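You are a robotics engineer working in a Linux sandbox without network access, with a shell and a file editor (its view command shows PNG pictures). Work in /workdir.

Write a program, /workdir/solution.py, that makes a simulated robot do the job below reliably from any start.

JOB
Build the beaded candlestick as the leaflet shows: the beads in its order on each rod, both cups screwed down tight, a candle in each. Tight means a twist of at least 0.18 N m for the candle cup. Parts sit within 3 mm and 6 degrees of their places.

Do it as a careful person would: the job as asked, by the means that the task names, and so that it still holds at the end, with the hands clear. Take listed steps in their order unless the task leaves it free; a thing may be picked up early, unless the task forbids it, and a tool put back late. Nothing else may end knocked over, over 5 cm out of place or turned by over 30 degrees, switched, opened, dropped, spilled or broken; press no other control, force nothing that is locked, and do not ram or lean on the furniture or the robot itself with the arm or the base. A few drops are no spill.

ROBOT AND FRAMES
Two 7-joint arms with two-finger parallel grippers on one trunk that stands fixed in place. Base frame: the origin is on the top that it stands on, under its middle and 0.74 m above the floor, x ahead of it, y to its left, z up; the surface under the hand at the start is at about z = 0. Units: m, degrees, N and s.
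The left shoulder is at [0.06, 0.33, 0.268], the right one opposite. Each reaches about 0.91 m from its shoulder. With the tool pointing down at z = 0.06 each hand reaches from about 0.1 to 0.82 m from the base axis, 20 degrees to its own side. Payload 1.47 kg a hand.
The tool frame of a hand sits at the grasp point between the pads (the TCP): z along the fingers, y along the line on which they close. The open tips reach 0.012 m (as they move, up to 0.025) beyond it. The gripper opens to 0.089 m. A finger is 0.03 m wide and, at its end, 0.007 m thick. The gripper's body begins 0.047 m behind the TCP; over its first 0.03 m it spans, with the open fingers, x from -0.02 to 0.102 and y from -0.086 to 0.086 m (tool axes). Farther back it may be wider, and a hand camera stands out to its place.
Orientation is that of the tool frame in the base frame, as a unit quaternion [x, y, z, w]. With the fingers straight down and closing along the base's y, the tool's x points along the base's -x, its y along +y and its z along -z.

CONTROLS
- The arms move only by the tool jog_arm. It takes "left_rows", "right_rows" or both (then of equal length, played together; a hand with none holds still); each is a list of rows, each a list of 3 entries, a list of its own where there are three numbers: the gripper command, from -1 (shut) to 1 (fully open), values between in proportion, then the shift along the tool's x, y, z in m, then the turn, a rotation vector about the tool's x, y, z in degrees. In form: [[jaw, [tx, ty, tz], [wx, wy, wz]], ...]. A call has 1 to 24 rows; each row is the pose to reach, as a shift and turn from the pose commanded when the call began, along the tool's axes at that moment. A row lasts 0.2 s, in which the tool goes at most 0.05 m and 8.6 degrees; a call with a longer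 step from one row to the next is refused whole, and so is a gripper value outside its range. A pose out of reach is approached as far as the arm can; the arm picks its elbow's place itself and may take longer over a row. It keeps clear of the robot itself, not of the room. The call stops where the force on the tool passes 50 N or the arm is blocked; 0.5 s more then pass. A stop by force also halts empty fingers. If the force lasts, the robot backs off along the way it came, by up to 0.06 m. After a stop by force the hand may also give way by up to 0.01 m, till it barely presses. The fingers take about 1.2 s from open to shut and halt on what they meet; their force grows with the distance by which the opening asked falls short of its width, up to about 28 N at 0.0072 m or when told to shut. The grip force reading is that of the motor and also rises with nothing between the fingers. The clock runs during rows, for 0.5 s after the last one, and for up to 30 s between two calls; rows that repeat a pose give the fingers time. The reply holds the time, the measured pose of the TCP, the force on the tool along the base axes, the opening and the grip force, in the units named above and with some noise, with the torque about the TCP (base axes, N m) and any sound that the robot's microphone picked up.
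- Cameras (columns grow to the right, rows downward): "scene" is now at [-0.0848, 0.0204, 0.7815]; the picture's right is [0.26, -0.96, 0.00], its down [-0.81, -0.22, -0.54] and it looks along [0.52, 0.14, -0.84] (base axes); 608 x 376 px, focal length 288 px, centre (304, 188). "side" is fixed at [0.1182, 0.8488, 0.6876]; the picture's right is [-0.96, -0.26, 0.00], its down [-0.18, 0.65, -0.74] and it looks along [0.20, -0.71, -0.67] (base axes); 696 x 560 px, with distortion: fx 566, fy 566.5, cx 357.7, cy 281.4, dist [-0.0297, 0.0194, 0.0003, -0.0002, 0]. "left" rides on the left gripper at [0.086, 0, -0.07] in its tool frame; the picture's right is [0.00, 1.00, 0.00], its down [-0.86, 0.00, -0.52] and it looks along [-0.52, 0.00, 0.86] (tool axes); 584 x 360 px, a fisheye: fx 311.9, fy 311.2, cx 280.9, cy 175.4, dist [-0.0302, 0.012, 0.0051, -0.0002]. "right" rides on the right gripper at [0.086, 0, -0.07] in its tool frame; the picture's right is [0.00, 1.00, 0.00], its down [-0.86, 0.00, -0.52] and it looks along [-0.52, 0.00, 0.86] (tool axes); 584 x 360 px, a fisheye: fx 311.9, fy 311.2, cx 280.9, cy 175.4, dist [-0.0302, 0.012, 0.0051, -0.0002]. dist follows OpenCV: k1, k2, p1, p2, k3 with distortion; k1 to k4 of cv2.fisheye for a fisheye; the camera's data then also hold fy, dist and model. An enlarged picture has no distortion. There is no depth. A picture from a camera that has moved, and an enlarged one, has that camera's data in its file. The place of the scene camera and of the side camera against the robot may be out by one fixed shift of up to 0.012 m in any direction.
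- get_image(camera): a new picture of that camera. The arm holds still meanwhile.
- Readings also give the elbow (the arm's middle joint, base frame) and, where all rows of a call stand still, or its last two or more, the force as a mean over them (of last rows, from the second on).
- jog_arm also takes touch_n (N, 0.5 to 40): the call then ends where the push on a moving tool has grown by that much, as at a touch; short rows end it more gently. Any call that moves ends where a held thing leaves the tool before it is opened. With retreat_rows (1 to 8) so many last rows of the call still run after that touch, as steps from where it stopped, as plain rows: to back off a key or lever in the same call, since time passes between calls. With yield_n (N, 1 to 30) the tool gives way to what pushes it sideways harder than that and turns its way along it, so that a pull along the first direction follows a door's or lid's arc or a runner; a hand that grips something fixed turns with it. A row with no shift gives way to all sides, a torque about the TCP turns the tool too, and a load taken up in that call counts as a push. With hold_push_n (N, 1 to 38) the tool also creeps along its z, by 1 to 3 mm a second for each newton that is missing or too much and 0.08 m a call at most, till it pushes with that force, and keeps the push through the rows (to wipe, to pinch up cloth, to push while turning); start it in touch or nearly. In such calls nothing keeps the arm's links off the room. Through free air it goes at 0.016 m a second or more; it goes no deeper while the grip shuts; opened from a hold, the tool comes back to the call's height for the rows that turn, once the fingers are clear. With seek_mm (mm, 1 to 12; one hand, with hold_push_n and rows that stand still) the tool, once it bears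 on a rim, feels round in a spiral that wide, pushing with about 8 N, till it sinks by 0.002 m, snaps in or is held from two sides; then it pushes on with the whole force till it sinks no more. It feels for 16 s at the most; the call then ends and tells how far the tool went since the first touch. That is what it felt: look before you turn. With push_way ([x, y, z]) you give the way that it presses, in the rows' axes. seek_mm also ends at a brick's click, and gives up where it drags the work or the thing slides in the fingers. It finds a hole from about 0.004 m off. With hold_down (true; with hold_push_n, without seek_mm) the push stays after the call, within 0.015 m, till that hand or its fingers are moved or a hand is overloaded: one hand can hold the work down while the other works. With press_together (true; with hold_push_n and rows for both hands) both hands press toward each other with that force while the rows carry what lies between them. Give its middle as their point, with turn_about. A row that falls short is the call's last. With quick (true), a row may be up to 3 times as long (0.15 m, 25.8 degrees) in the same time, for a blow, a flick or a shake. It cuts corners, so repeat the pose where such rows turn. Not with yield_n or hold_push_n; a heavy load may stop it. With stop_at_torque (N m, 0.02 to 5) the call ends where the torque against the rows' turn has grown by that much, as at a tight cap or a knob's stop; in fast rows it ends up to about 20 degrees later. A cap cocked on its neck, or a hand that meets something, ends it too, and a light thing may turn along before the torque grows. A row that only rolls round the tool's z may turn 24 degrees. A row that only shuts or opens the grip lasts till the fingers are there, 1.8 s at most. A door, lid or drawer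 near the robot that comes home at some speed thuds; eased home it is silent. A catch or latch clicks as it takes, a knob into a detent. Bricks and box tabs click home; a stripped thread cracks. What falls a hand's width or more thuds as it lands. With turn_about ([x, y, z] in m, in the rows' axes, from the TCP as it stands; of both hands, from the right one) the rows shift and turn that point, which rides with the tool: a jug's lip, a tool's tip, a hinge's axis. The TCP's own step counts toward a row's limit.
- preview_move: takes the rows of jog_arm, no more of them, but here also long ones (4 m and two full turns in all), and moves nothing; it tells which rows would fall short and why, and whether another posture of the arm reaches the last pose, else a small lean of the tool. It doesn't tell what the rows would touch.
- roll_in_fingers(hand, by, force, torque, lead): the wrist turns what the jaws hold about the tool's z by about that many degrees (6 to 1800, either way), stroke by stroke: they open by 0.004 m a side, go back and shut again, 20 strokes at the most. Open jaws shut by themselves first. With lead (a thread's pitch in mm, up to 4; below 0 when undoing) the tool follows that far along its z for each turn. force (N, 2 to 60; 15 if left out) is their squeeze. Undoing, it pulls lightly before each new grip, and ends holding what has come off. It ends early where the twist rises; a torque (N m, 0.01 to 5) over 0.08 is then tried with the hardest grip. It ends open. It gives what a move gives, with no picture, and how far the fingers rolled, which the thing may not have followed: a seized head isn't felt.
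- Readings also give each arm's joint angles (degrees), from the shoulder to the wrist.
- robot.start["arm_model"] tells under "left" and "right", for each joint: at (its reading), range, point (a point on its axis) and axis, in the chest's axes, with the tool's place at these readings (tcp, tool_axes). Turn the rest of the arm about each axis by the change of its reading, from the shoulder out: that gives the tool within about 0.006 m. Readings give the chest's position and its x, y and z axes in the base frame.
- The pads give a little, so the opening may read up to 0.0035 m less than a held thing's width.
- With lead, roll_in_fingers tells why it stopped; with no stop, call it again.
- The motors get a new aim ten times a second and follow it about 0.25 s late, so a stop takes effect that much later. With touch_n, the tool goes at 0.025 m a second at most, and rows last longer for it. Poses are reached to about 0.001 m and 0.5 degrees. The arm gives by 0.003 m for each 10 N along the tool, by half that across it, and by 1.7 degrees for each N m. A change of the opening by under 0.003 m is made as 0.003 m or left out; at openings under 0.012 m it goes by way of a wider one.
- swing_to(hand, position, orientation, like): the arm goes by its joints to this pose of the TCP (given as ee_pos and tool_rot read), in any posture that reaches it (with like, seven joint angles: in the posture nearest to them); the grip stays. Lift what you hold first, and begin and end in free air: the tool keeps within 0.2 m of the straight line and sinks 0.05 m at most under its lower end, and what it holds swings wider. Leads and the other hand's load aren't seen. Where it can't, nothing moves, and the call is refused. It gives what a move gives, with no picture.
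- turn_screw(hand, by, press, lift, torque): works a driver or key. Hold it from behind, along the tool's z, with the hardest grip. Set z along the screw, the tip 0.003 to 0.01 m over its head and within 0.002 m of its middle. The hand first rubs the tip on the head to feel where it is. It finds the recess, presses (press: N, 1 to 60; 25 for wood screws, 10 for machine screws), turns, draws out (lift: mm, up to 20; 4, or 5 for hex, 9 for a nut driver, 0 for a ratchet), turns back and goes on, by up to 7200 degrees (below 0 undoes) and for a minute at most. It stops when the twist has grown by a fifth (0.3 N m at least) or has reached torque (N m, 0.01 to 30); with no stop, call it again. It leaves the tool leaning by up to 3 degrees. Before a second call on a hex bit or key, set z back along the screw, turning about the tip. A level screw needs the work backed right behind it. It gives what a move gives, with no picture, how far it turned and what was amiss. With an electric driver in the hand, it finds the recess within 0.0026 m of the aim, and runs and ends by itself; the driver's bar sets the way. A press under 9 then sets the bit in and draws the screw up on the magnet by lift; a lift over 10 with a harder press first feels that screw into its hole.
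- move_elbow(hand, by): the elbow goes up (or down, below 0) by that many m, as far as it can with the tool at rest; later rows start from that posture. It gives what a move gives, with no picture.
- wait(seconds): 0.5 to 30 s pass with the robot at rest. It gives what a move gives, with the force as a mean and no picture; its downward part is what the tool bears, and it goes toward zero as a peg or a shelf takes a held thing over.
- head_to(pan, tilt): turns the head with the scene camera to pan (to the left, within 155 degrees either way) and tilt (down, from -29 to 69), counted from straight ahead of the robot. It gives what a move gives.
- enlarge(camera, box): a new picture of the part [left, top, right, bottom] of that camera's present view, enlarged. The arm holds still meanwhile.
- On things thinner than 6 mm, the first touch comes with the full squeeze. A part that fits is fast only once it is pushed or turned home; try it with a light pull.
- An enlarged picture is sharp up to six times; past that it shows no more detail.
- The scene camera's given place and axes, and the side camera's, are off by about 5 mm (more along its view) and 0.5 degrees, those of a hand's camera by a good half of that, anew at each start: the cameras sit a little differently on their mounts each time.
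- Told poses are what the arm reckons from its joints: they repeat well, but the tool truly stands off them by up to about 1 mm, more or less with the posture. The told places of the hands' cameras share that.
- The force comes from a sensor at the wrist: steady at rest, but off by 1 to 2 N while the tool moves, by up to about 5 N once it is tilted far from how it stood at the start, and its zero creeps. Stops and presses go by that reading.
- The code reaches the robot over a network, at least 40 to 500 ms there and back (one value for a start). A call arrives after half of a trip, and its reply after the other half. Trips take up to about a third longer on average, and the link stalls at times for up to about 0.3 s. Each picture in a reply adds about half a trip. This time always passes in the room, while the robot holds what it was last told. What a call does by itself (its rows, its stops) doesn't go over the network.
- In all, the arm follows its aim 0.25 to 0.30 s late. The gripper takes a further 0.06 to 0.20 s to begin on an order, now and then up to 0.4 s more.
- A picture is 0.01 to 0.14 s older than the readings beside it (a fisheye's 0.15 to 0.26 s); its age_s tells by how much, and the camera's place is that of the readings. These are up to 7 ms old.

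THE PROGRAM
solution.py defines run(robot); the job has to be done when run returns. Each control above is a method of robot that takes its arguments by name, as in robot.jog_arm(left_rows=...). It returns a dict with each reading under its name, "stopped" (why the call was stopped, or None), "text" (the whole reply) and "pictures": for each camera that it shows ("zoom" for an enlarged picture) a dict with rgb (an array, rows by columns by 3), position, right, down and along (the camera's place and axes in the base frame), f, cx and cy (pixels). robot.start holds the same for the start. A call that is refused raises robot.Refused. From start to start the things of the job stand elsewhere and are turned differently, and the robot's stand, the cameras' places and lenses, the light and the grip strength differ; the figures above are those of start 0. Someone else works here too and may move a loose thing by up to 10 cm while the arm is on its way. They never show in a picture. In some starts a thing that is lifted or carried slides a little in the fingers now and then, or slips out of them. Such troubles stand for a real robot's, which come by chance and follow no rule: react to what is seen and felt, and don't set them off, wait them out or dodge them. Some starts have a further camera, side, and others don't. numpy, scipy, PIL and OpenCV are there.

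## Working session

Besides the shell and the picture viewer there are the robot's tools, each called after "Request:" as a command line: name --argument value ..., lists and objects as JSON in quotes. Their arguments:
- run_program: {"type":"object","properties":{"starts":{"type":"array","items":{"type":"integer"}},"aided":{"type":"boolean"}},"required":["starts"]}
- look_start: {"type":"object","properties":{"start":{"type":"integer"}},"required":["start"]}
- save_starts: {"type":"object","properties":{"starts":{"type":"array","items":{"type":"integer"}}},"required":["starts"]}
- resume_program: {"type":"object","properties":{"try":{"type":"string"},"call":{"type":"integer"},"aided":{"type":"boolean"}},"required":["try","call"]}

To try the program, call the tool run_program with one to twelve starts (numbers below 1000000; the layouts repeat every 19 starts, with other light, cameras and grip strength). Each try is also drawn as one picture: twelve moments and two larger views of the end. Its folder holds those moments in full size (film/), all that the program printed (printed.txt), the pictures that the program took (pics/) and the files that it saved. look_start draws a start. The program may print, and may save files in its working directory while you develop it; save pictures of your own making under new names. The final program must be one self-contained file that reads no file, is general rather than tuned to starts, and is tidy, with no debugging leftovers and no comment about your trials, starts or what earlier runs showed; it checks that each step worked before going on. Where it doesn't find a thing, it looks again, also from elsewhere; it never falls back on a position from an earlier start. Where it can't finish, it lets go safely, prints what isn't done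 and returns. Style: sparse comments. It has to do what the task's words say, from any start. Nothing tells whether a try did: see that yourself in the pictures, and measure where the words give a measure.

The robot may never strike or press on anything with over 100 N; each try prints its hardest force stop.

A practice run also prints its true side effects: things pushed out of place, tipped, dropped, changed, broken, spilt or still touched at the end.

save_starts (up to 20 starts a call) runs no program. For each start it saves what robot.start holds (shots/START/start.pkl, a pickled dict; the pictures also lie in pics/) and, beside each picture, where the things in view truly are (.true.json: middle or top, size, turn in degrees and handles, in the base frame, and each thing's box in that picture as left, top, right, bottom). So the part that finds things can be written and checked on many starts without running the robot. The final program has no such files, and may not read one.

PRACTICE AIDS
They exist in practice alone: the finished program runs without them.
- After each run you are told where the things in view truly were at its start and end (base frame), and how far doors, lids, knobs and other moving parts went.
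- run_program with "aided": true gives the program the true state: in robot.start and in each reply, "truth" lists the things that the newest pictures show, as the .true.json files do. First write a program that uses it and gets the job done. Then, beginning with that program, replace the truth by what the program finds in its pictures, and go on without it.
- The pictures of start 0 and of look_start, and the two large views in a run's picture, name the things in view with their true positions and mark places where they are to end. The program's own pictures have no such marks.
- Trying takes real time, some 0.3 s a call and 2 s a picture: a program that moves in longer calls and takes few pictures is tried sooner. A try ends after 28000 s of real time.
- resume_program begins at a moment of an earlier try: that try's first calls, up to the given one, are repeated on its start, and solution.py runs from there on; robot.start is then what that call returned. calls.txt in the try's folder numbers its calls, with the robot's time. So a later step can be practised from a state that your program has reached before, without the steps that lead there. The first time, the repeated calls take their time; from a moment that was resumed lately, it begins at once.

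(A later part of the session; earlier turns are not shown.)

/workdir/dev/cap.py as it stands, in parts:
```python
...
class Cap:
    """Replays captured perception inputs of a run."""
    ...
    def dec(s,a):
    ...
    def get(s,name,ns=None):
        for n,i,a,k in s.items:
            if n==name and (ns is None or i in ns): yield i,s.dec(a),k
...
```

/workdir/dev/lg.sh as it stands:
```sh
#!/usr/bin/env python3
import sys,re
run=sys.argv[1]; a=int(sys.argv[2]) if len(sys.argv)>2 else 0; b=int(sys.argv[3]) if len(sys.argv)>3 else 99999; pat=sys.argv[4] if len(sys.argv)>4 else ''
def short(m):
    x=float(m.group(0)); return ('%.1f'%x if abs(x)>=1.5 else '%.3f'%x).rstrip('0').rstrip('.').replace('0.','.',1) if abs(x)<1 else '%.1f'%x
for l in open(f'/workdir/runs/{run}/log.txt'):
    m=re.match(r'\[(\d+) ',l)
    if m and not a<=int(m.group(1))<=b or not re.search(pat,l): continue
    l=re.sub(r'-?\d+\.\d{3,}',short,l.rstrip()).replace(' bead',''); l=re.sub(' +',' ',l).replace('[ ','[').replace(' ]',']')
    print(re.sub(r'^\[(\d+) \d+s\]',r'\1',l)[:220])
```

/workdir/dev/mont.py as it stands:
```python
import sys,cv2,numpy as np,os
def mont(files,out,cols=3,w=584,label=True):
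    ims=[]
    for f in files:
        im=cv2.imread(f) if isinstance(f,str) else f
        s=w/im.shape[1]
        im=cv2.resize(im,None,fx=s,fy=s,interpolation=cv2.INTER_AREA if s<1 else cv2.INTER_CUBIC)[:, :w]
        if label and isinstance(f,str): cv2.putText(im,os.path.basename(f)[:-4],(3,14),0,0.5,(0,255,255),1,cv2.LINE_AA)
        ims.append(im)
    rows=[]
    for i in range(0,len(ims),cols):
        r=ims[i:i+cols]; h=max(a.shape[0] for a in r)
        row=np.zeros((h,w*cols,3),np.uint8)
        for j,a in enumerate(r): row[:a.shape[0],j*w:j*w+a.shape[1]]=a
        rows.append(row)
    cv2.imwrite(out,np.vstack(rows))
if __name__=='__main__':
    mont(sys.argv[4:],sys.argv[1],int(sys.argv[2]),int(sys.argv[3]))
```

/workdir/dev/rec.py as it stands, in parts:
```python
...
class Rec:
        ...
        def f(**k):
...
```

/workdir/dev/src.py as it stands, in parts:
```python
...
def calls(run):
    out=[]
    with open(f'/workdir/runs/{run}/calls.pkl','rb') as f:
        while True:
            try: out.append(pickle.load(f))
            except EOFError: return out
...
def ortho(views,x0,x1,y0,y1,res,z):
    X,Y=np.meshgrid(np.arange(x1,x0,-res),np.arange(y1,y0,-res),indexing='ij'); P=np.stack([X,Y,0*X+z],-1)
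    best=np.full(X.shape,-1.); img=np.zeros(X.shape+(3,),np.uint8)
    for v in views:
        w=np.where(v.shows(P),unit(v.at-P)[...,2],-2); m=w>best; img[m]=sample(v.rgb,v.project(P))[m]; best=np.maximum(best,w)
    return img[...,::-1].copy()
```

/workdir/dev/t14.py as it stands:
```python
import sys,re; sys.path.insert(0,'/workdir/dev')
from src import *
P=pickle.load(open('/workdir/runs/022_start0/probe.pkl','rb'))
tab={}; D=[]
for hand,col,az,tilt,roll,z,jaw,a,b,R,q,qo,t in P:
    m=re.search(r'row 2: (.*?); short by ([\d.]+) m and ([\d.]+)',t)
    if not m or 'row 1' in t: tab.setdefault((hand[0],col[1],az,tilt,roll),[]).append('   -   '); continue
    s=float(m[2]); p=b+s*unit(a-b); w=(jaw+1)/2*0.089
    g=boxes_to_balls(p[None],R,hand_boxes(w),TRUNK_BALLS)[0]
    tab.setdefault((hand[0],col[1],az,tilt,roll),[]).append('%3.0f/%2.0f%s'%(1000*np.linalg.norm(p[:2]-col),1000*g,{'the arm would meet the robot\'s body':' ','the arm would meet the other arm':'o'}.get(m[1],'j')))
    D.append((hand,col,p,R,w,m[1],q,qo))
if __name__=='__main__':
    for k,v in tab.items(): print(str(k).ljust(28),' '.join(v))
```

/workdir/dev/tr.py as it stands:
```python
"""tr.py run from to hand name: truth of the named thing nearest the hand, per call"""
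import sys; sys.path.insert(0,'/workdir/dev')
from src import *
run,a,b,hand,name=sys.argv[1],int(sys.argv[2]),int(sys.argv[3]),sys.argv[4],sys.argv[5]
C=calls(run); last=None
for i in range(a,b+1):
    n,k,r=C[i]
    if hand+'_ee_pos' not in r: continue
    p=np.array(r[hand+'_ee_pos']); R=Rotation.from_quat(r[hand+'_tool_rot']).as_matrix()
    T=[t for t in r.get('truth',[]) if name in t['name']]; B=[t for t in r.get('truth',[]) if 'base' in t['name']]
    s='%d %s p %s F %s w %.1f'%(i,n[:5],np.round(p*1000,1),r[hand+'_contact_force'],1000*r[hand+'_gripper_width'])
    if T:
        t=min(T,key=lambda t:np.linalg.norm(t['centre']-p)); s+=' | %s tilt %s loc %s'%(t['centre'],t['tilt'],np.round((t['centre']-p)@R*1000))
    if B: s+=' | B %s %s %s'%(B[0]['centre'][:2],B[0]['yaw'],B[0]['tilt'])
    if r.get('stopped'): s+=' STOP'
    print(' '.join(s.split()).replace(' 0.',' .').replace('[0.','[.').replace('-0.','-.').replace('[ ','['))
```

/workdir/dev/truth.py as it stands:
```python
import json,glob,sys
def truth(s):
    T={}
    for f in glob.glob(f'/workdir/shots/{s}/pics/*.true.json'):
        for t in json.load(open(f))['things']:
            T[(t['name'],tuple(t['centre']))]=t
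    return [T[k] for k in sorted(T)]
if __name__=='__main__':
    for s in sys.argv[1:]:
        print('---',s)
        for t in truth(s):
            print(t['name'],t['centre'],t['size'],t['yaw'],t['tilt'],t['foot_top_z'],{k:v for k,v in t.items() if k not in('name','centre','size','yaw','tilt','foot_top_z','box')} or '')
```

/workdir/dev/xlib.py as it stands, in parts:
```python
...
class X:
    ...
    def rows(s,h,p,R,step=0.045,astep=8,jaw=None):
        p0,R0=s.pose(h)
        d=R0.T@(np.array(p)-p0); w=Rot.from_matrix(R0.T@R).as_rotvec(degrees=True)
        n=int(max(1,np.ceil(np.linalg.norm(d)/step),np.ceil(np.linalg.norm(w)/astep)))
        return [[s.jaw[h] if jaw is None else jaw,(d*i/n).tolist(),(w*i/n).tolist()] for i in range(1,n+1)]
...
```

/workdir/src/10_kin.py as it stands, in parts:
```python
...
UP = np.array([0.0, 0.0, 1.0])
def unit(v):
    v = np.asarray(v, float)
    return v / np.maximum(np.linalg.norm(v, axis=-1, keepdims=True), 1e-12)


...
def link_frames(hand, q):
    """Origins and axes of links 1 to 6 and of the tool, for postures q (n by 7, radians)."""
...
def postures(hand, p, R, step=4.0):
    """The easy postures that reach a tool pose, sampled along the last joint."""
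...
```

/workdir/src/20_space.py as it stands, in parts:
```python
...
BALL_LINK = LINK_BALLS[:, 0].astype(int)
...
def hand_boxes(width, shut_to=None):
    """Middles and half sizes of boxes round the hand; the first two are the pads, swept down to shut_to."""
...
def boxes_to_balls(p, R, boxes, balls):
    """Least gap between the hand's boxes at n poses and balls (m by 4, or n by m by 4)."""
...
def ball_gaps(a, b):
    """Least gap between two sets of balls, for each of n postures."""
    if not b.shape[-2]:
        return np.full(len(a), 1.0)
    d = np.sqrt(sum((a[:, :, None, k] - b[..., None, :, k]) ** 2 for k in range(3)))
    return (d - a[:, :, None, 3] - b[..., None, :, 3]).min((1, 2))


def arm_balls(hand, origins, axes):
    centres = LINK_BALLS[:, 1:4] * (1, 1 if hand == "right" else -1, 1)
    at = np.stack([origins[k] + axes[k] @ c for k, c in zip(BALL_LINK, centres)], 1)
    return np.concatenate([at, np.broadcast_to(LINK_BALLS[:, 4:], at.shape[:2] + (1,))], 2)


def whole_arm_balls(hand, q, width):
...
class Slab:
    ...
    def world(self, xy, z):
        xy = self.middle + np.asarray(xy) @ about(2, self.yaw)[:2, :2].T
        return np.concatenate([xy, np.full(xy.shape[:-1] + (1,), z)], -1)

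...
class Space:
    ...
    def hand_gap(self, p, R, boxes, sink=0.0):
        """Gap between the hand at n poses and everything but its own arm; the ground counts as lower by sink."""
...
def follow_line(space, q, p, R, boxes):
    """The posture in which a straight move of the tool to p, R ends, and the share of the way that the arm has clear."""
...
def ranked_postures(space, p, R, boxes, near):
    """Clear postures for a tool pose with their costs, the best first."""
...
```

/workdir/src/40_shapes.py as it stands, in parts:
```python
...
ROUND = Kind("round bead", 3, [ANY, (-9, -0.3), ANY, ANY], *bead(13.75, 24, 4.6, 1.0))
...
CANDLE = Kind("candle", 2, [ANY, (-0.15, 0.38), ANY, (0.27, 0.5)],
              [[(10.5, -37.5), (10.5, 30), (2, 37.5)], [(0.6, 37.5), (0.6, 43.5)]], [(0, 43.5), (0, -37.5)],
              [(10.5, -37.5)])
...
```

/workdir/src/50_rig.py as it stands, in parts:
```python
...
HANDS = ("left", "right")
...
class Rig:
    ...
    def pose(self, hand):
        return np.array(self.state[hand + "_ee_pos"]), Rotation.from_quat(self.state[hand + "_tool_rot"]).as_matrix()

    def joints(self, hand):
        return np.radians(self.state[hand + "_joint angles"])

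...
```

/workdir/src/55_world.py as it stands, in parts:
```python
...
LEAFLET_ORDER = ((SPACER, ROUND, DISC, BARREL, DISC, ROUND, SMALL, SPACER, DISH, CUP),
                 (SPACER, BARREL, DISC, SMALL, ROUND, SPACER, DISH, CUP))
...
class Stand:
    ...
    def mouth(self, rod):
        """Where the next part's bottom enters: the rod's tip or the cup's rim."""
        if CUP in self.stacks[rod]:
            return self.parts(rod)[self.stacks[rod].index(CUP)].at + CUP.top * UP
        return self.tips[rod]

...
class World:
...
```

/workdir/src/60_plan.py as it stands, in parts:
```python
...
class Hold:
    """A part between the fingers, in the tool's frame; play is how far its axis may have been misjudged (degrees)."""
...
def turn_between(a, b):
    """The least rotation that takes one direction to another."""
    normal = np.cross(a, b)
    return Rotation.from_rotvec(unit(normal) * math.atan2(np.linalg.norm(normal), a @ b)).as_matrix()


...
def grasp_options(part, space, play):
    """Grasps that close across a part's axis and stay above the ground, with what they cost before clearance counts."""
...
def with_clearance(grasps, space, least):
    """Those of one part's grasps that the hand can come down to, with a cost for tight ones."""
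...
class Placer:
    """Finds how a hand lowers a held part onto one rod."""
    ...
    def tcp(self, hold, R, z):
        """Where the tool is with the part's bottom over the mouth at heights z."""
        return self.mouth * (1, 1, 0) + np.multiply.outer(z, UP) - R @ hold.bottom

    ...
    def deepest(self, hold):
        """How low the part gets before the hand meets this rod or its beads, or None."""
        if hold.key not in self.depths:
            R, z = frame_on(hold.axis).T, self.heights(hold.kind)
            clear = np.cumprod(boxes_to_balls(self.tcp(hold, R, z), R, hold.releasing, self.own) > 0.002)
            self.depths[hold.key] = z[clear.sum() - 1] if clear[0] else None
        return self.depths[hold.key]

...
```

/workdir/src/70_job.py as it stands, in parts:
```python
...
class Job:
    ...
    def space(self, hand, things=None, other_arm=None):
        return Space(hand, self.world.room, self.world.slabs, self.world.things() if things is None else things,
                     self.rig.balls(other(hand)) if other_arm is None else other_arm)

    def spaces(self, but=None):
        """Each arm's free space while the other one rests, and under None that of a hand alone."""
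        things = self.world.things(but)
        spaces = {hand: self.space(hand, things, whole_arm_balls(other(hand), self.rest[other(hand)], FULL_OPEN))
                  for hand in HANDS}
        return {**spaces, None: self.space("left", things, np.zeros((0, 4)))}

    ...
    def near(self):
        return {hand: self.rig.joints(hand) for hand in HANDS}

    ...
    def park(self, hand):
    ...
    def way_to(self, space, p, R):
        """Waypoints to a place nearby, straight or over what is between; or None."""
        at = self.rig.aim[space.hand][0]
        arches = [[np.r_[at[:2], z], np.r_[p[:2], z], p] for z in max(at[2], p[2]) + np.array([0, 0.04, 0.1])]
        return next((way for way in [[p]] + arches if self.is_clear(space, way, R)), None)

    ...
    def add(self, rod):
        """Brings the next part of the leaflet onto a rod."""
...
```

```bash
cd /workdir && cat > /tmp/a.py <<'EOF'
import sys; sys.path.insert(0,'/workdir/dev')
from t14 import *
O=hand_boxes(0.089); col=np.array([(0.06,0.33,z,0.051) for z in np.arange(-0.02,0.2,0.005)])
class S:
    def __init__(s,h): s.hand=h
    def arm_gap(s,q,b): return np.ones(len(q))
tab={}
for hand,c,p,R,w,why,q,qo in D:
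    if c[0]==0 or 'joint' in why or w>0.05: continue
    q2,sh=follow_line(S(hand),q,p,R,O); o,a=link_frames(hand,q2); B=arm_balls(hand,o,a)
    left=whole_arm_balls('left',q2 if hand=='left' else qo,0.089)
    lb=left[:len(BALL_LINK)]
    g=boxes_to_balls(p[None],R,O,col)[0]; g2=boxes_to_balls(p[None],R,O,lb[BALL_LINK<=(3 if hand=='left' else 9)])[0]
    g3=ball_gaps(B[:,BALL_LINK>=4],lb[BALL_LINK<=(1 if hand=='left' else 9)])[0]
    tab.setdefault((hand,why[-9:],round(R[2,2],2),round(float(R[:2,0]@unit(p[:2]-c)),0)),[]).append('%d/%d/%d'%(1000*g,1000*g2,1000*g3))
for k,v in tab.items(): print(k,' '.join(v))
EOF
python3 /tmp/a.py
```

```text
('left', "ot's body", np.float64(-1.0), 1.0) 27/20/63 57/19/74 32/25/59 60/24/76 80/96/60 35/28/64 62/27/81
('left', "ot's body", np.float64(-1.0), -0.0) 12/14/63 13/14/62 37/17/80 20/22/60 13/14/64 42/24/83 48/83/61 20/21/58 13/14/61 44/26/88
('left', "ot's body", np.float64(-1.0), -1.0) 15/30/60 19/21/62 19/19/67 48/24/91 35/70/57 22/36/63 19/21/63 19/19/67 48/24/92 26/64/60 21/35/60 19/21/59 19/19/70 48/24/94
('left', "ot's body", np.float64(-0.87), 1.0) 19/53/59 28/41/57 17/18/61 23/22/78 20/20/97 21/55/60 27/40/63 17/18/61 24/24/79 20/20/98 19/53/59 28/41/57 17/18/61 24/24/79 20/20/98
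('left', "ot's body", np.float64(-0.87), 0.0) 24/63/75 24/43/77 13/18/79 15/20/94 18/17/111 32/70/79 32/50/82 21/26/84 18/23/96 21/20/113 26/65/76 26/45/80 19/24/83 16/21/96 21/20/113
('left', "ot's body", np.float64(-0.87), -1.0) 2/33/74 3/14/78 4/4/85 36/14/103 55/12/115 9/39/82 9/19/81 3/3/84 36/14/103 55/12/115 8/38/78 8/18/81 3/3/85 36/14/103 55/12/115
('left', "ot's body", np.float64(-0.57), 1.0) 22/91/103 31/79/107 21/58/102 19/32/108 15/15/116 19/88/102 28/77/105 20/57/101 20/32/108 16/16/116 22/91/103 31/79/107 22/60/103 21/33/109 15/15/116
('left', "ot's body", np.float64(-0.57), 0.0) 26/83/124 22/60/120 14/35/117 17/19/125 22/15/132 32/88/127 29/67/124 21/41/121 17/19/125 24/17/133 27/84/125 24/62/121 20/40/120 17/19/125 24/17/133
('left', "ot's body", np.float64(-0.57), -1.0) 12/35/113 23/26/115 18/18/110 23/13/115 17/18/121 11/34/119 22/25/120 16/16/114 22/12/119 16/16/123 12/35/119 23/26/121 16/16/114 22/12/119 16/16/123
('right', 'other arm', np.float64(-1.0), 1.0) 58/42/10 59/19/16 54/9/17 74/11/53 91/8/83
('right', "ot's body", np.float64(-1.0), 0.0) 26/34/11
('right', 'other arm', np.float64(-1.0), 0.0) 16/-1/6 20/-6/15 30/-3/47 73/6/102
('right', "ot's body", np.float64(-1.0), -1.0) 17/51/22 15/28/25
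('right', 'other arm', np.float64(-1.0), -1.0) 12/12/27 57/2/85 77/0/117
('right', "ot's body", np.float64(-0.87), 1.0) 21/55/52 30/40/45
('right', 'other arm', np.float64(-0.87), 1.0) 33/11/197 62/11/83 56/6/197
('right', 'other arm', np.float64(-0.87), 0.0) 56/4/212
('right', "ot's body", np.float64(-0.87), -1.0) 2/33/214 2/13/214
('right', 'other arm', np.float64(-0.87), -1.0) 70/-2/214
('right', "ot's body", np.float64(-0.57), 1.0) 22/91/102 31/79/105 22/44/96
('right', 'other arm', np.float64(-0.57), 1.0) 24/10/94 43/11/121
('right', "ot's body", np.float64(-0.57), 0.0) 25/82/133 22/60/126 14/30/121
('right', 'other arm', np.float64(-0.57), 0.0) 20/1/124 65/9/166
('right', "ot's body", np.float64(-0.57), -1.0) 12/35/97 23/26/102
('right', 'other arm', np.float64(-0.57), -1.0) 39/4/117 59/-4/133 45/4/123
```

```bash
cd /workdir; cat dev/sv.py dev/t9.py | head -90; python3 - <<'EOF'
import sys; sys.path.insert(0,'dev')
from cap import *
c=Cap('021_start4')
for i,a,k in c.get('world'):
    if 800<i<860:
        room,boards,tips,parts=a; print(i,[(b.middle,np.degrees(b.yaw)) for b in boards],[(p.kind.name,p.at,p.axis) for p in parts])
for i,a,k in c.get('read'):
    if 800<i<860: cv2.imwrite('view/a.png',ortho(a[1],0.03,0.33,0.25,0.62,0.0006,0.01)); break
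EOF
```

```text
from src import *
import os
OFFS=pickle.load(open('/workdir/dev/offs.pkl','rb'))
def survey(s):
    V=views_of(f'015_start{s}',{h:OFFS[s,h] for h in HANDS})
    return V,[v for v in V if v.box[1]==0 and v.box[3]==205]
def scatter(groups,xr,yr,size=600,title=''):
    im=np.full((size,size,3),255,np.uint8)
    f=lambda p:(int((p[0]-xr[0])/(xr[1]-xr[0])*size),int((yr[1]-p[1])/(yr[1]-yr[0])*size))
    for a in np.arange(-3,3,0.2):
        cv2.line(im,f((a,yr[0])),f((a,yr[1])),(230,230,230)); cv2.line(im,f((xr[0],a)),f((xr[1],a)),(230,230,230))
        cv2.putText(im,'%.1f'%a,(f((a,0))[0]-8,size-3),0,0.35,(0,0,0)); cv2.putText(im,'%.1f'%a,(0,f((0,a))[1]+3),0,0.35,(0,0,0))
    for col,P in groups:
        for p in P: cv2.circle(im,f(p),1,col,-1)
    cv2.putText(im,title,(40,15),0,0.5,(0,0,0)); return im
def draw(v,shape,at,axis,half=None,size=150,text=''):
    c=v.project(at); half=half or 1.5*shape.size*v.scale(at); k=size/2/half
    M=np.array([[k,0,size/2-k*c[0]],[0,k,size/2-k*c[1]]]); im=cv2.warpAffine(v.rgb[...,::-1].copy(),M,(size,size),flags=cv2.INTER_CUBIC)
    for p in v.project(shape.edges(v,at,axis)[0])@M[:,:2].T+M[:,2]: cv2.circle(im,tuple(int(a*8) for a in p),6,(255,0,255),-1,cv2.LINE_AA,3)
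    for i,t in enumerate(text.split('\n')): cv2.putText(im,t,(2,11+11*i),0,0.36,(255,0,0),1,cv2.LINE_AA)
    return im
def bestview(T,at): return max(T,key=lambda v:v.shows(at+0.015*CORNERS).sum()+unit(v.at-at)[2]*0.5)
NAME={'spacer':SPACER,'round':ROUND,'disc':DISC,'barrel':BARREL,'small':SMALL,'drip':DISH,'beeswax':CANDLE}
KN={k.name:k for k in KINDS}
def load_world(s):
    r,B,tips,P=pickle.load(open(f'/workdir/dev/world{s}.pkl','rb'))
    w=World(Room(r['side_wall'],r['back_wall'],r['leaflet'],r['leaflet_yaw'])); w.boards=[Slab(b['middle'],b['yaw'],b['half'],b['top']) for b in B]
    w.stand.tips=tips; w.parts=[Part(KN[n],a,x) for n,a,x in P]; return w
def prep(T,room):
    for h in HANDS:
        g=table_tone([v for v in T if v.camera==h])
        for v in T:
            if v.camera==h: v.grey[1:]=g[1:]
    for v in T: v.hide_room(room)
from sv import *
class Fake:
    Refused=Exception
def job_for(s):
    f=Fake(); f.start=calls(f'015_start{s}')[0][2]; j=Job(f); j.world=load_world(s)
    def swing(hand,q):
        o,a=link_frames(hand,q); j.rig.state={**j.rig.state,hand+'_joint angles':np.degrees(q)}
    j.swing=swing
    for h in('right','left'): j.park(h)
    return j
if __name__=='__main__':
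  for s in map(int,sys.argv[1:]):
    j=job_for(s); st=j.world.stand; line=''; T0=time.time()
    steps=[r for i in range(10) for r in(0,1) if i<len(LEAFLET_ORDER[r])]+[1,0]
    for rod in steps:
        kind=(LEAFLET_ORDER[rod]+(CANDLE,))[len(st.stacks[rod])]; t0=time.time()
        parts=[p for p in j.world.parts if p.kind is kind]
        b=j.choose(parts,rod)
        if not b: line+=' | %s NONE %s %.0fs'%(kind.name[:4],[(p.at,p.axis) for p in parts],time.time()-t0); st.stacks[rod].append(kind); j.world.parts.remove(parts[0]); continue
        g,d=b; pl=Placer(st,rod,j.spaces(),j.near()); o=pl.plan(d.hand,g.hold)
        lean=np.degrees(np.arctan2(g.hold.axis[0],-g.hold.axis[2])); fall=(o.low+o.R@g.hold.bottom)[2]-pl.seat
        line+=' | %s %s %.1f t%.0f f%.0f%s %.0fs'%(kind.name[:4],d.hand[0],g.cost,-lean,fall*1000,'' if d.high[2]-d.low[2]>0.15 else ' LOW',time.time()-t0)
        j.world.parts.remove(g.part); st.stacks[rod].append(kind)
        if kind is CUP:
            t0=time.time()
            try: ov,pr=j.plan_screwing(rod); line+=' [%s %.1f %.1f %.0fs]'%(ov.hand[0],ov.cost,pr.cost,time.time()-t0)
            except Trouble as e: line+=' [FAIL]'
            st.tight[rod]=True
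    print(s,'%.0fs'%(time.time()-T0),line,flush=True)
859 [(array([ 0.2931, -0.1501]), np.float64(-4.317575547681291)), (array([0.2949, 0.3798]), np.float64(0.14977657249701334))] [('candle', array([0.1619, 0.442 , 0.01  ]), array([-0.9971,  0.0752,  0.015 ]))]
```

View /workdir/view/a.png

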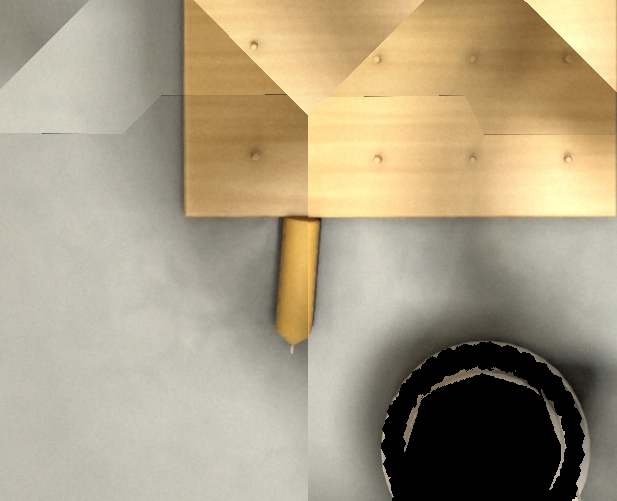

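```bash
cd /workdir && cat > dev/wj.py <<'EOF'
from cap import *
class Fake: Refused=Exception
def job_at(run,call):
    """A Job with the world of the last survey at or before a call (parked arms)."""
    c=Cap(run); f=Fake(); f.start=c.C[0][2]; j=Job(f)
    n,i,a,k=[it for it in c.items if it[0]=='world' and it[1]<=call][-1]; room,boards,tips,parts=c.dec(a)
    rd=[it for it in c.items if it[0]=='read' and it[1]==i][-1][2]
    w=j.world=World(room); w.boards,w.parts=boards,parts; w.stand.tips=tips; w.stand.stacks=tuple(c.dec(rd[3])); w.stand.tight=rd[4]
    def swing(hand,q): j.rig.state={**j.rig.state,hand+'_joint angles':np.degrees(q)}
    j.swing=swing
    for h in('right','left'): j.park(h)
    return j
EOF
cat > /tmp/a.py <<'EOF'
import sys; sys.path.insert(0,'/workdir/dev')
from wj import *
j=job_at('021_start4',860); part=j.world.parts[0]; sp=j.spaces(part)
o=grasp_options(part,sp[None],0.004); print(len(o)); o=with_clearance(o,sp[None],0.001); print(len(o))
seen=set()
for g in sorted(o,key=lambda g:g.cost):
    if g.R.tobytes() in seen or abs(g.R[2,1])>0.1: continue
    seen.add(g.R.tobytes()); out=[]
    for h in HANDS:
        q,c=ranked_postures(sp[h],g.p+0.11*UP,g.R,g.hold.releasing,j.near()[h]); out.append((len(postures(h,g.p+0.11*UP,g.R)),len(q),[round(follow_line(sp[h],x,g.p,g.R,g.hold.releasing)[1],2) for x in q[:3]]))
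    print(g.p,g.R[:,2],g.R[:,0],out)
EOF
python3 /tmp/a.py
```

```text
98
76
[0.1442 0.4433 0.0264] [-0.015   0.0011 -0.9999] [-0.9971  0.0752  0.015 ] [(0, 0, []), (0, 0, [])]
[0.1421 0.4435 0.03  ] [ 0.4856 -0.0366 -0.8734] [-0.871   0.0657 -0.487 ] [(0, 0, []), (0, 0, [])]
[0.1456 0.4432 0.03  ] [ 0.327  -0.0247 -0.9447] [-0.942   0.071  -0.3279] [(0, 0, []), (0, 0, [])]
[0.1411 0.4435 0.0282] [ 0.1584 -0.0119 -0.9873] [-0.9845  0.0742 -0.1589] [(0, 0, []), (0, 0, [])]
[0.1617 0.442  0.0302] [ 0.6294 -0.0475 -0.7756] [-0.7734  0.0583 -0.6312] [(0, 0, []), (0, 0, [])]
[0.1617 0.442  0.0302] [ 0.6294 -0.0475 -0.7756] [ 0.7734 -0.0583  0.6312] [(0, 0, []), (0, 0, [])]
[0.1583 0.4422 0.0288] [ 0.7542 -0.0569 -0.6542] [ 0.6524 -0.0492  0.7563] [(0, 0, []), (0, 0, [])]
[0.1597 0.4421 0.0276] [ 0.856  -0.0646 -0.5129] [ 0.5115 -0.0386  0.8584] [(0, 0, []), (0, 0, [])]
```

```bash
cd /workdir && cat > /tmp/a.py <<'EOF'
import sys; sys.path.insert(0,'/workdir/dev')
from src import *
O=hand_boxes(0.089); col=np.array([(0.06,y,z,0.051) for y in(0.33,-0.33) for z in np.arange(-0.02,0.2,0.01)]); rows=[]
for s in range(6):
    C=calls(f'021_start{s}'); st=C[0][2]
    for i,(n,k,r) in enumerate(C):
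        if n=='swing_to':
            h=k['hand']; q=np.linspace(np.radians(st[h+'_joint angles']),np.radians(k['like']),12); o,a=link_frames(h,q); B=arm_balls(h,o,a)
            g=[boxes_to_balls(o[6],a[6],O,col).min(),boxes_to_balls(o[6],a[6],O,B[:,BALL_LINK<=2]).min(),boxes_to_balls(o[6],a[6],O,B[:,BALL_LINK==3]).min(),boxes_to_balls(o[6],a[6],O,B[:,BALL_LINK==4]).min()]
            dev=0 if 'refused' in r else np.abs(np.array(r[h+'_joint angles'])-k['like'])[3:6].max()
            rows.append((s,i,'refused' in r,dev,*np.multiply(g,1000),*k['like']))
        if 'left_ee_pos' in r: st=r
R=np.array(rows); np.set_printoptions(precision=0); print(len(R)); print(R[(R[:,2]>0)|(R[:,3]>10)])
ok=R[(R[:,2]==0)&(R[:,3]<10)]
for c in(4,5,6,7): print(c,np.sort(ok[:,c])[:14])
print(np.sort(ok[:,13])[-14:])
EOF
python3 /tmp/a.py; dev/lg.sh 021_start4 410 440; dev/lg.sh 021_start4 478 487;  dev/lg.sh 021_start1 226 236; dev/lg.sh 021_start3 790 801; dev/lg.sh 021_start5 340 350
```

```text
1242
[[   0.  561.    1.    0.  317.  131.   16.   15.  -39.   32.   28.   95.   69.  147. -164.]
 [   1.   35.    0.   11.  215.  148.  150.   33.   -5.  -62.   44.  133.  -34.   77. -100.]
 [   1.  452.    1.    0.   56.   16.  139.   33.  -10.  -58.  -35.  148.   -7.  108.  -92.]
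 [   3.  832.    1.    0.  166.   78.   60.   34.  -91.  -21.  -37.  151.   57.  143. -136.]
 [   5.  128.    0.  125.  211.  149.  148.   38.  -14.  -78.    5.  163.  -25.   42. -117.]
 [   5.  545.    0.   11.  249.  171.  173.   41.   29.  -72.   47.  148.   32.   41.  -11.]
 [   5.  677.    0.  184.  225.  148.  146.   33.   14.  -78.  -10.  132.  -15.   96. -148.]
 [   5. 1000.    0.  218.  175.   99.  116.   33.  -45.  -76.   -1.  127.   23.  123.   36.]
 [   5. 1024.    1.    0.    4.    8.  140.   33.   30.  -34.  -29.  164.    1.   89. -156.]
 [   5. 1047.    0.   17.  216.  148.  148.   33.   -0.  -71.   44.  146.   -3.   45.  -63.]
 [   5. 1104.    0.   19.  174.  116.  122.   39.  -54.  -68.  -17.  106.   -3.  118. -133.]]
4 [16. 17. 18. 18. 18. 18. 19. 20. 21. 21. 21. 21. 22. 22.]
5 [ 2.  9. 10. 11. 12. 12. 13. 14. 14. 14. 15. 15. 16. 16.]
6 [18. 19. 22. 26. 29. 31. 32. 37. 48. 59. 60. 60. 61. 63.]
7 [12. 13. 13. 23. 26. 27. 27. 30. 31. 31. 33. 33. 33. 33.]
[132. 132. 133. 133. 133. 134. 135. 136. 137. 138. 141. 141. 146. 160.]
410 seen round [.289 .189 .013] [-.181 -.965 .189] d [-.704 -.41 -1.1] edges 0.63 colour 0.91
412 down [-.115 .187 .062] [0. -0.2 0.5] hold [.011 0. .019] [.94 0. -.342]
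413 grip .026 [0.1 -0.3 0.8]
419 held across 0.1 along -1.0 turn 14 0.53 vs 0.41
419 aim hold [10.9 -.108 19.7] [.971 -.171 -.169] 0.53 mouth [.191 .066 .173] [-.295 -.31 1.1] 0.72
421 held across 0.1 along -1.3 turn 15 0.72 vs 0.37
421 aim hold [10.9 -.101 19.7] [.936 -.243 -.256] 0.72 mouth [.191 .066 .172] [-.546 -.329 -.411] 0.71
421 TROUBLE no clear line for the hand
426 held across 0.2 along -1.6 turn 15 0.72 vs 0.37
426 aim hold [10.9 -.056 19.7] [.934 -.247 -.259] 0.72 mouth [.191 .066 .172] [.075 .303 .063] 0.72
430 held across 0.2 along -1.1 turn 15 0.67 vs 0.33
430 aim hold [11.0 -.019 19.8] [.933 -.247 -.259] 0.67 mouth [.19 .066 .172] [-.27 .257 -.275] 0.79
430 TROUBLE no clear line for the hand
434 held across 0.2 along -1.6 turn 15 0.74 vs 0.37
434 aim hold [10.9 -.056 19.7] [.934 -.244 -.261] 0.74 mouth [.191 .066 .172] [.332 .029 .042] 0.69
438 held across 0.2 along -1.1 turn 15 0.61 vs 0.38
438 aim hold [11.0 .045 19.8] [.932 -.252 -.26] 0.61 mouth [.19 .066 .172] [.025 -.027 -.372] 0.75
438 TROUBLE no clear line for the hand
478 survey tips [array([.192, .066, .172]), array([.24, .154, .136])] 9 weak []
482 held across 0.1 along -1.7 turn 14 0.72 vs 0.39
482 aim hold [10.9 -.016 19.7] [.935 -.237 -.263] 0.72 mouth [.191 .066 .172] [-1.2 -.413 .012] 0.66
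486 held across 0.2 along -1.0 turn 15 0.67 vs 0.36
486 aim hold [11.0 .033 19.7] [.934 -.244 -.262] 0.67 mouth [.19 .066 .172] [-1.5 -.456 -.26] 0.74
486 TROUBLE no clear line for the hand
229 confirm [-.087 -.113 .964] 0.61 0.75
229 grasp barrel left at [.181 -.1 .012] [-.976 .209 .069] cost 2.33 z [-.119 -.239 -.964] True
235 seen barrel [.18 -.098 .011] [.973 -.211 .096] d [-.254 2.0 -.607] edges 0.68 colour 0.84
235 TROUBLE no clear line for the hand
236 grasp barrel left at [.181 -.1 .012] [.973 -.211 .096] cost 2.35 z [-.134 -.232 -.964] True
790 seen candle [.35 -.266 .046] [0. 0. 1.] d [-.238 .131 -.885] edges 0.82 colour 0.84
792 down [-.031 .489 -.451] [-0.2 0. -0.7] hold [-.014 0. .021] [.766 0. -.643]
793 grip .021 [-0.2 0. -0.5]
798 held across -1.5 along 3.2 turn 0 0.70 vs 0.70
798 aim hold [-14.3 -.014 19.6] [.768 -.002 -.641] 0.70 mouth [.307 .181 .146] [.301 3.3 -.457] 0.53
800 held across -1.5 along 3.3 turn 0 0.67 vs 0.67
800 aim hold [-14.3 -.012 19.6] [.767 -.002 -.641] 0.67 mouth [.306 .181 .145] [.009 2.9 -1.7] 0.66
800 TROUBLE no clear line for the hand
342 confirm [-.394 -.563 .042] 0.59 0.79
342 grasp disc left at [.242 .354 .015] [0. 0. 1.] cost 4.01 z [-.168 .045 -.985] True
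349 seen disc [.242 .354 .015] [0. 0. 1.] d [-.053 -.056 .107] edges 0.77 colour 0.95
349 TROUBLE no clear line for the hand
350 grasp disc left at [.242 .354 .015] [0. 0. 1.] cost 4.30 z [-.168 .045 -.985] True
```

```bash
cd /workdir && cat > /tmp/a.py <<'EOF'
import sys; sys.path.insert(0,'/workdir/dev')
from src import *
rows=[]
for run in ['021_start%d'%s for s in range(6)]+['019_start0','019_start8']+['015_start%d'%s for s in range(10)]:
    C=calls(run)
    for i,(n,k,r) in enumerate(C):
        if n=='swing_to' and 'refused' not in r:
            h=k['hand']; e=link_frames(h,np.radians([k['like'],r[h+'_joint angles']]))[0][2]
            rows.append((1000*np.linalg.norm(e[0]-e[1]),np.abs(np.array(r[h+'_joint angles'])-k['like'])[3:6].max(),1000*e[0][0],1000*e[0][2],h=='left',*k['like']))
R=np.array(rows); np.set_printoptions(precision=0); print(len(R))
for lo in range(-80,-40,5):
    m=(R[:,6]>=lo)&(R[:,6]<lo+5); print(lo,m.sum(),np.sort(R[m,0])[-6:])
print(R[(R[:,0]>25)|(R[:,1]>15)])
EOF
python3 /tmp/a.py
cat > /tmp/b.py <<'EOF'
import sys; sys.path.insert(0,'/workdir/dev')
from src import *
for run,ids in (('021_start4',(417,418,420)),('021_start3',(796,797,799)),('021_start1',(231,232,234)),('021_start5',(345,346,348))):
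    C=calls(run)
    for i in ids:
        n,k,r=C[i]
        if 'left_ee_pos' in r: print(run,i,n,r['left_ee_pos'],r['left_joint angles'],r['right_joint angles'])
EOF
python3 /tmp/b.py
```

```text
1871
-80 10 [ 11.  19.  84. 225. 270. 374.]
-75 13 [13. 15. 17. 31. 39. 66.]
-70 17 [ 10.  10.  22.  23.  24. 214.]
-65 190 [19. 19. 20. 20. 22. 82.]
-60 154 [12. 14. 14. 23. 24. 59.]
-55 154 [14. 14. 14. 14. 15. 24.]
-50 137 [13. 13. 13. 13. 14. 15.]
-45 92 [14. 14. 15. 19. 19. 19.]
[[  82.   11. -176.  441.    0.   -5.  -62.   44.  133.  -34.   77. -100.]
 [  84.    9.  126.  356.    1.   94.  -78.  -58.  146.   15.   88. -104.]
 [ 225.  125. -206.  380.    0.  -14.  -78.    5.  163.  -25.   42. -117.]
 [  39.   11. -191.  395.    0.   29.  -72.   47.  148.   32.   41.  -11.]
 [ 270.  184. -206.  379.    1.   14.  -78.  -10.  132.  -15.   96. -148.]
 [ 374.  218. -132.  389.    1.  -45.  -76.   -1.  127.   23.  123.   36.]
 [  66.   17. -204.  400.    0.   -0.  -71.   44.  146.   -3.   45.  -63.]
 [ 214.   19. -101.  426.    1.  -54.  -68.  -17.  106.   -3.  118. -133.]
 [ 269.   50. -210.  265.    0.  -21. -100.   25.  172.   17.   41. -166.]
 [  31.    2. -138.  406.    0.  -35.  -71.   33.  135.    0.  117. -137.]
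 [  59.   11. -166.  460.    0.   14.  -58.   37.  130.  -88.   50. -140.]]
021_start4 417 swing_to [0.213, 0.0693, 0.2057] [2.6, 12.0, 27.1, 125.4, 34.6, 102.6, -149.8] [-10.3, -46.0, -6.6, 121.8, -5.0, 103.9, -136.3]
021_start4 418 jog_arm [0.1934, 0.0643, 0.2054] [3.4, 9.5, 28.1, 128.6, 36.6, 101.4, -149.9] [-10.3, -46.0, -6.6, 121.8, -5.0, 103.9, -136.2]
021_start4 420 jog_arm [0.1967, 0.1273, 0.2009] [-1.2, 5.4, 24.2, 133.3, 30.5, 104.8, -156.4] [-10.3, -46.0, -6.6, 121.8, -5.0, 103.9, -136.2]
021_start3 796 swing_to [0.311, 0.1833, 0.286] [4.1, -14.1, -3.2, 129.5, 33.8, 101.4, -138.3] [-25.3, -54.5, -2.7, 125.3, -2.4, 109.3, -147.8]
021_start3 797 jog_arm [0.3538, 0.2254, 0.2863] [1.8, -5.2, -6.8, 120.0, 30.3, 105.2, -142.6] [-25.3, -54.6, -2.7, 125.3, -2.4, 109.3, -147.9]
021_start3 799 jog_arm [0.2587, 0.2358, 0.245] [0.3, -21.3, -7.7, 141.9, 26.8, 100.3, -145.9] [-25.3, -54.6, -2.7, 125.3, -2.4, 109.3, -147.8]
021_start1 231 swing_to [0.175, -0.0937, 0.2284] [62.0, -13.2, 7.9, 134.2, 17.1, 49.3, -131.8] [-1.4, -61.5, 0.6, 134.9, -20.4, 92.9, -124.6]
021_start1 232 jog_arm [0.1942, -0.0881, 0.0862] [61.8, 3.2, 8.2, 142.9, 25.6, 25.3, -144.0] [-1.4, -61.5, 0.6, 134.9, -20.4, 92.9, -124.6]
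021_start1 234 jog_arm [0.1628, -0.1381, 0.0866] [65.4, 9.1, 10.3, 135.9, 20.4, 24.7, -133.9] [-1.4, -61.5, 0.6, 134.9, -20.4, 92.9, -124.6]
021_start5 345 swing_to [0.2353, 0.3562, 0.147] [42.3, -68.3, -43.2, 166.1, -37.5, 88.2, -162.7] [4.9, -61.2, -1.4, 134.4, -23.6, 94.9, -120.7]
021_start5 346 jog_arm [0.2351, 0.3561, 0.0919] [40.7, -62.6, -52.8, 171.8, -46.7, 77.4, -162.2] [4.9, -61.2, -1.4, 134.4, -23.6, 94.9, -120.7]
021_start5 348 jog_arm [0.2937, 0.372, 0.0921] [52.3, -50.3, -62.6, 161.1, -48.5, 70.3, -163.2] [4.9, -61.2, -1.4, 134.4, -23.6, 94.9, -120.7]
```

```bash
cd /workdir && cat >> dev/wj.py <<'EOF'
def set_state(j,run,call):
    C=calls(run); j.rig.state=next(c[2] for c in C[call::-1] if 'left_ee_pos' in c[2]); j.rig.aim={h:j.rig.pose(h) for h in HANDS}
EOF
cat > /tmp/a.py <<'EOF'
import sys; sys.path.insert(0,'/workdir/dev')
from wj import *
for run,call,kind,at,axis,rod,n,tip in (('021_start4',420,ROUND,(10.9,-.1,19.7),(.936,-.243,-.256),0,(5,5),(.191,.066)),('021_start3',799,CANDLE,(-14.3,0,19.6),(.767,0,-.641),1,(10,8),(.306,.181))):
    j=job_at(run,call); set_state(j,run,call); st=j.world.stand; st.stacks=tuple(list(LEAFLET_ORDER[r][:n[r]]) for r in(0,1)); st.tight=[True,True]; j.world.parts=[]; st.tips[rod][:2]=tip
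    hold=j.held['left']=Hold(kind,np.array(at)/1000,unit(axis)); p0,R0=j.rig.pose('left'); R=turn_between(R0@hold.axis,UP)@R0
    pl=Placer(st,rod,j.spaces(),j.near()); p=pl.tcp(hold,R,pl.mouth[2]+0.02); sp=j.space('left')
    print(p0,p,sp.hand_gap(np.linspace(p0,p,8),R,hold.boxes),follow_line(sp,j.rig.joints('left'),p,R,hold.boxes)[1],j.way_to(sp,p,R),pl.deepest(hold))
    for b in zip(*hold.boxes): print(np.round(1000*boxes_to_balls(p[None],R,(b[0][None],b[1][None]),sp.things)),end='')
    print(boxes_to_balls(p[None],R,hold.boxes,sp.robot))
EOF
python3 /tmp/a.py
```

```text
[0.1967 0.1273 0.2009] [0.2127 0.0688 0.1988] [0.03   0.0265 0.0194 0.0137 0.0108 0.0097 0.0134 0.0058] 1.0 None 0.12836363636363635
[6.][20.][18.][31.][43.][48.][56.][63.][52.][83.][50.][65.][86.][125.][116.][15.][22.][29.][36.][0.1545]
[0.2587 0.2358 0.245 ] [0.3101 0.1852 0.2452] [0.03   0.03   0.0281 0.0187 0.0108 0.0083 0.0083 0.0084] 1.0 [array([0.3101, 0.1852, 0.2452])] 0.14500000000000002
[52.][52.][62.][62.][82.][76.][94.][72.][109.][70.][76.][103.][118.][153.][145.][8.][25.][45.][65.][0.205]
```

```bash
cd /workdir && python3 dev/tr.py 021_start2 600 612 left dish; dev/lg.sh 021_start2 603 690 | cut -c1-170; python3 - <<'EOF'
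import sys; sys.path.insert(0,'dev')
from src import *
C=calls('021_start2')
for i in (601,602,603):
    n,k,r=C[i]; print(i,[l for l in r['text'].split('\n') if ':' not in l[:32] or 'finger' in l or 'sound' in l])
EOF
```

```text
600 jog_a p [219.8 542.3 33. ] F [-.1, -.1, -.1] w 62.7 | [.224, .541, .014] tilt 0 loc [-8. -. 18.] | B [.225, .176] 170.0 0
601 jog_a p [220.1 542.1 33.7] F [.1, .1, .4] w 53.6 | [.224, .541, .014] tilt 0 loc [-7. -. 19.] | B [.225, .176] 170.0 0
602 jog_a p [220.6 541.9 56.2] F [.0, .2, -.3] w 28.0 | [.223, .541, .014] tilt 0 loc [-10. -. 41.] | B [.225, .176] 170.0 0 STOP
603 jog_a p [220.3 541.5 220.4] F [-.3, .0, .0] w .0 | [.223, .541, .014] tilt 0 loc [-38. . 203.] | B [.225, .176] 170.0 0
604 swing p [360.6 541.1 288.2] F [-.1, .0, -.2] w .0 | [.223, .541, .014] tilt 0 loc [-76. -138. 263.] | B [.225, .176] 170.0 0
605 jog_a p [360.4 541.2 289.2] F [.0, .1, -.4] w 88.8 | [.223, .541, .014] tilt 0 loc [-76. -138. 264.] | B [.225, .176] 170.0 0
608 swing p [260.1 441.4 288.4] F [.0, -.1, .2] w 88.8 | [.223, .541, .014] tilt 0 loc [20. -38. 291.] | B [.225, .176] 170.0 0
611 swing p [359.9 342. 288.4] F [-.3, .0, -.2] w 88.8 | [.223, .541, .014] tilt 0 loc [117. -137. 318.] | B [.225, .176] 170.0 0
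642 survey tips [array([.277, .167, .172]), array([.178, .184 , .136])] 4 weak [('dish', [.225, .542, .014], 0.33)]
642 grasp dish left at [.225 .542 .014] [0. 0. 1.] cost 1.21 z [-.168 .045 -.985] True
648 seen dish [.225 .541 .013] [0. 0. 1.] d [-.813 -.662 -.703] edges 0.77 colour 0.95
650 down [.581 .138 .045] [-0.1 0.2 -0.2] hold [-.009 0. .019] [.174 0. -.985]
651 grip .054 [-0.2 0.1 0.]
657 held across 0.2 along -0.8 turn 3 0.58 vs 0.58
657 aim hold [-8.2 .305 19.4] [.166 -.049 -.985] 0.58 mouth [.275 .167 .172] [-1.4 .425 .194] 0.40
659 held across 0.6 along 1.3 turn 1 0.34 vs 0.34
659 aim hold [-7.9 -.152 19.7] [.169 -.013 -.986] 0.34 mouth [.275 .167 .172] [-1.6 .146 -.458] 0.45
662 enter False [.197 .044 7.95] [-0.1 0. 0.1]
663 lower False [.397 .144 10.25] [-0.2 -0.2 0.1] fall .001
667 confirm [1.0 .303 -1.2] 0.63 0.91
667 grasp cup left at [.304 .377 .022] [.888 .459 .007] cost 0.92 z [-.566 -.293 -.771] True
674 seen cup [.303 .377 .022] [.888 .46 .002] d [-1.1 .618 -.104] edges 0.77 colour 0.67
676 down [-.3 .018 .494] [-0.8 -0.2 -0.4] hold [-.001 0. .022] [.766 0. -.643]
677 grip .027 [-0.7 -0.5 0.]
682 held across -0.0 along -0.2 turn 0 0.49 vs 0.49
682 aim hold [-.792 -.128 22.7] [.766 .008 -.642] 0.49 mouth [.275 .167 .172] [.167 .163 .227] 0.36
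684 held across -0.0 along -0.4 turn 0 0.59 vs 0.59
684 aim hold [-.816 -.108 22.7] [.767 .004 -.641] 0.59 mouth [.275 .168 .172] [.284 .508 -.019] 0.55
685 TROUBLE the cup can't be lowered as it is held
686 TROUBLE the cup can't go on as it is held
601 ['left_finger_force: 27.7', 'right_finger_force: 22.4', "left joints allow a turn about the tool's z of: [340.0, -40.0]"]
602 ['left_finger_force: 1.7', 'right_finger_force: 22.7', "left joints allow a turn about the tool's z of: [340.0, -40.0]"]
603 ['left_finger_force: 23.4', 'right_finger_force: 22.7', "left joints allow a turn about the tool's z of: [360.0, -130.0]"]
```

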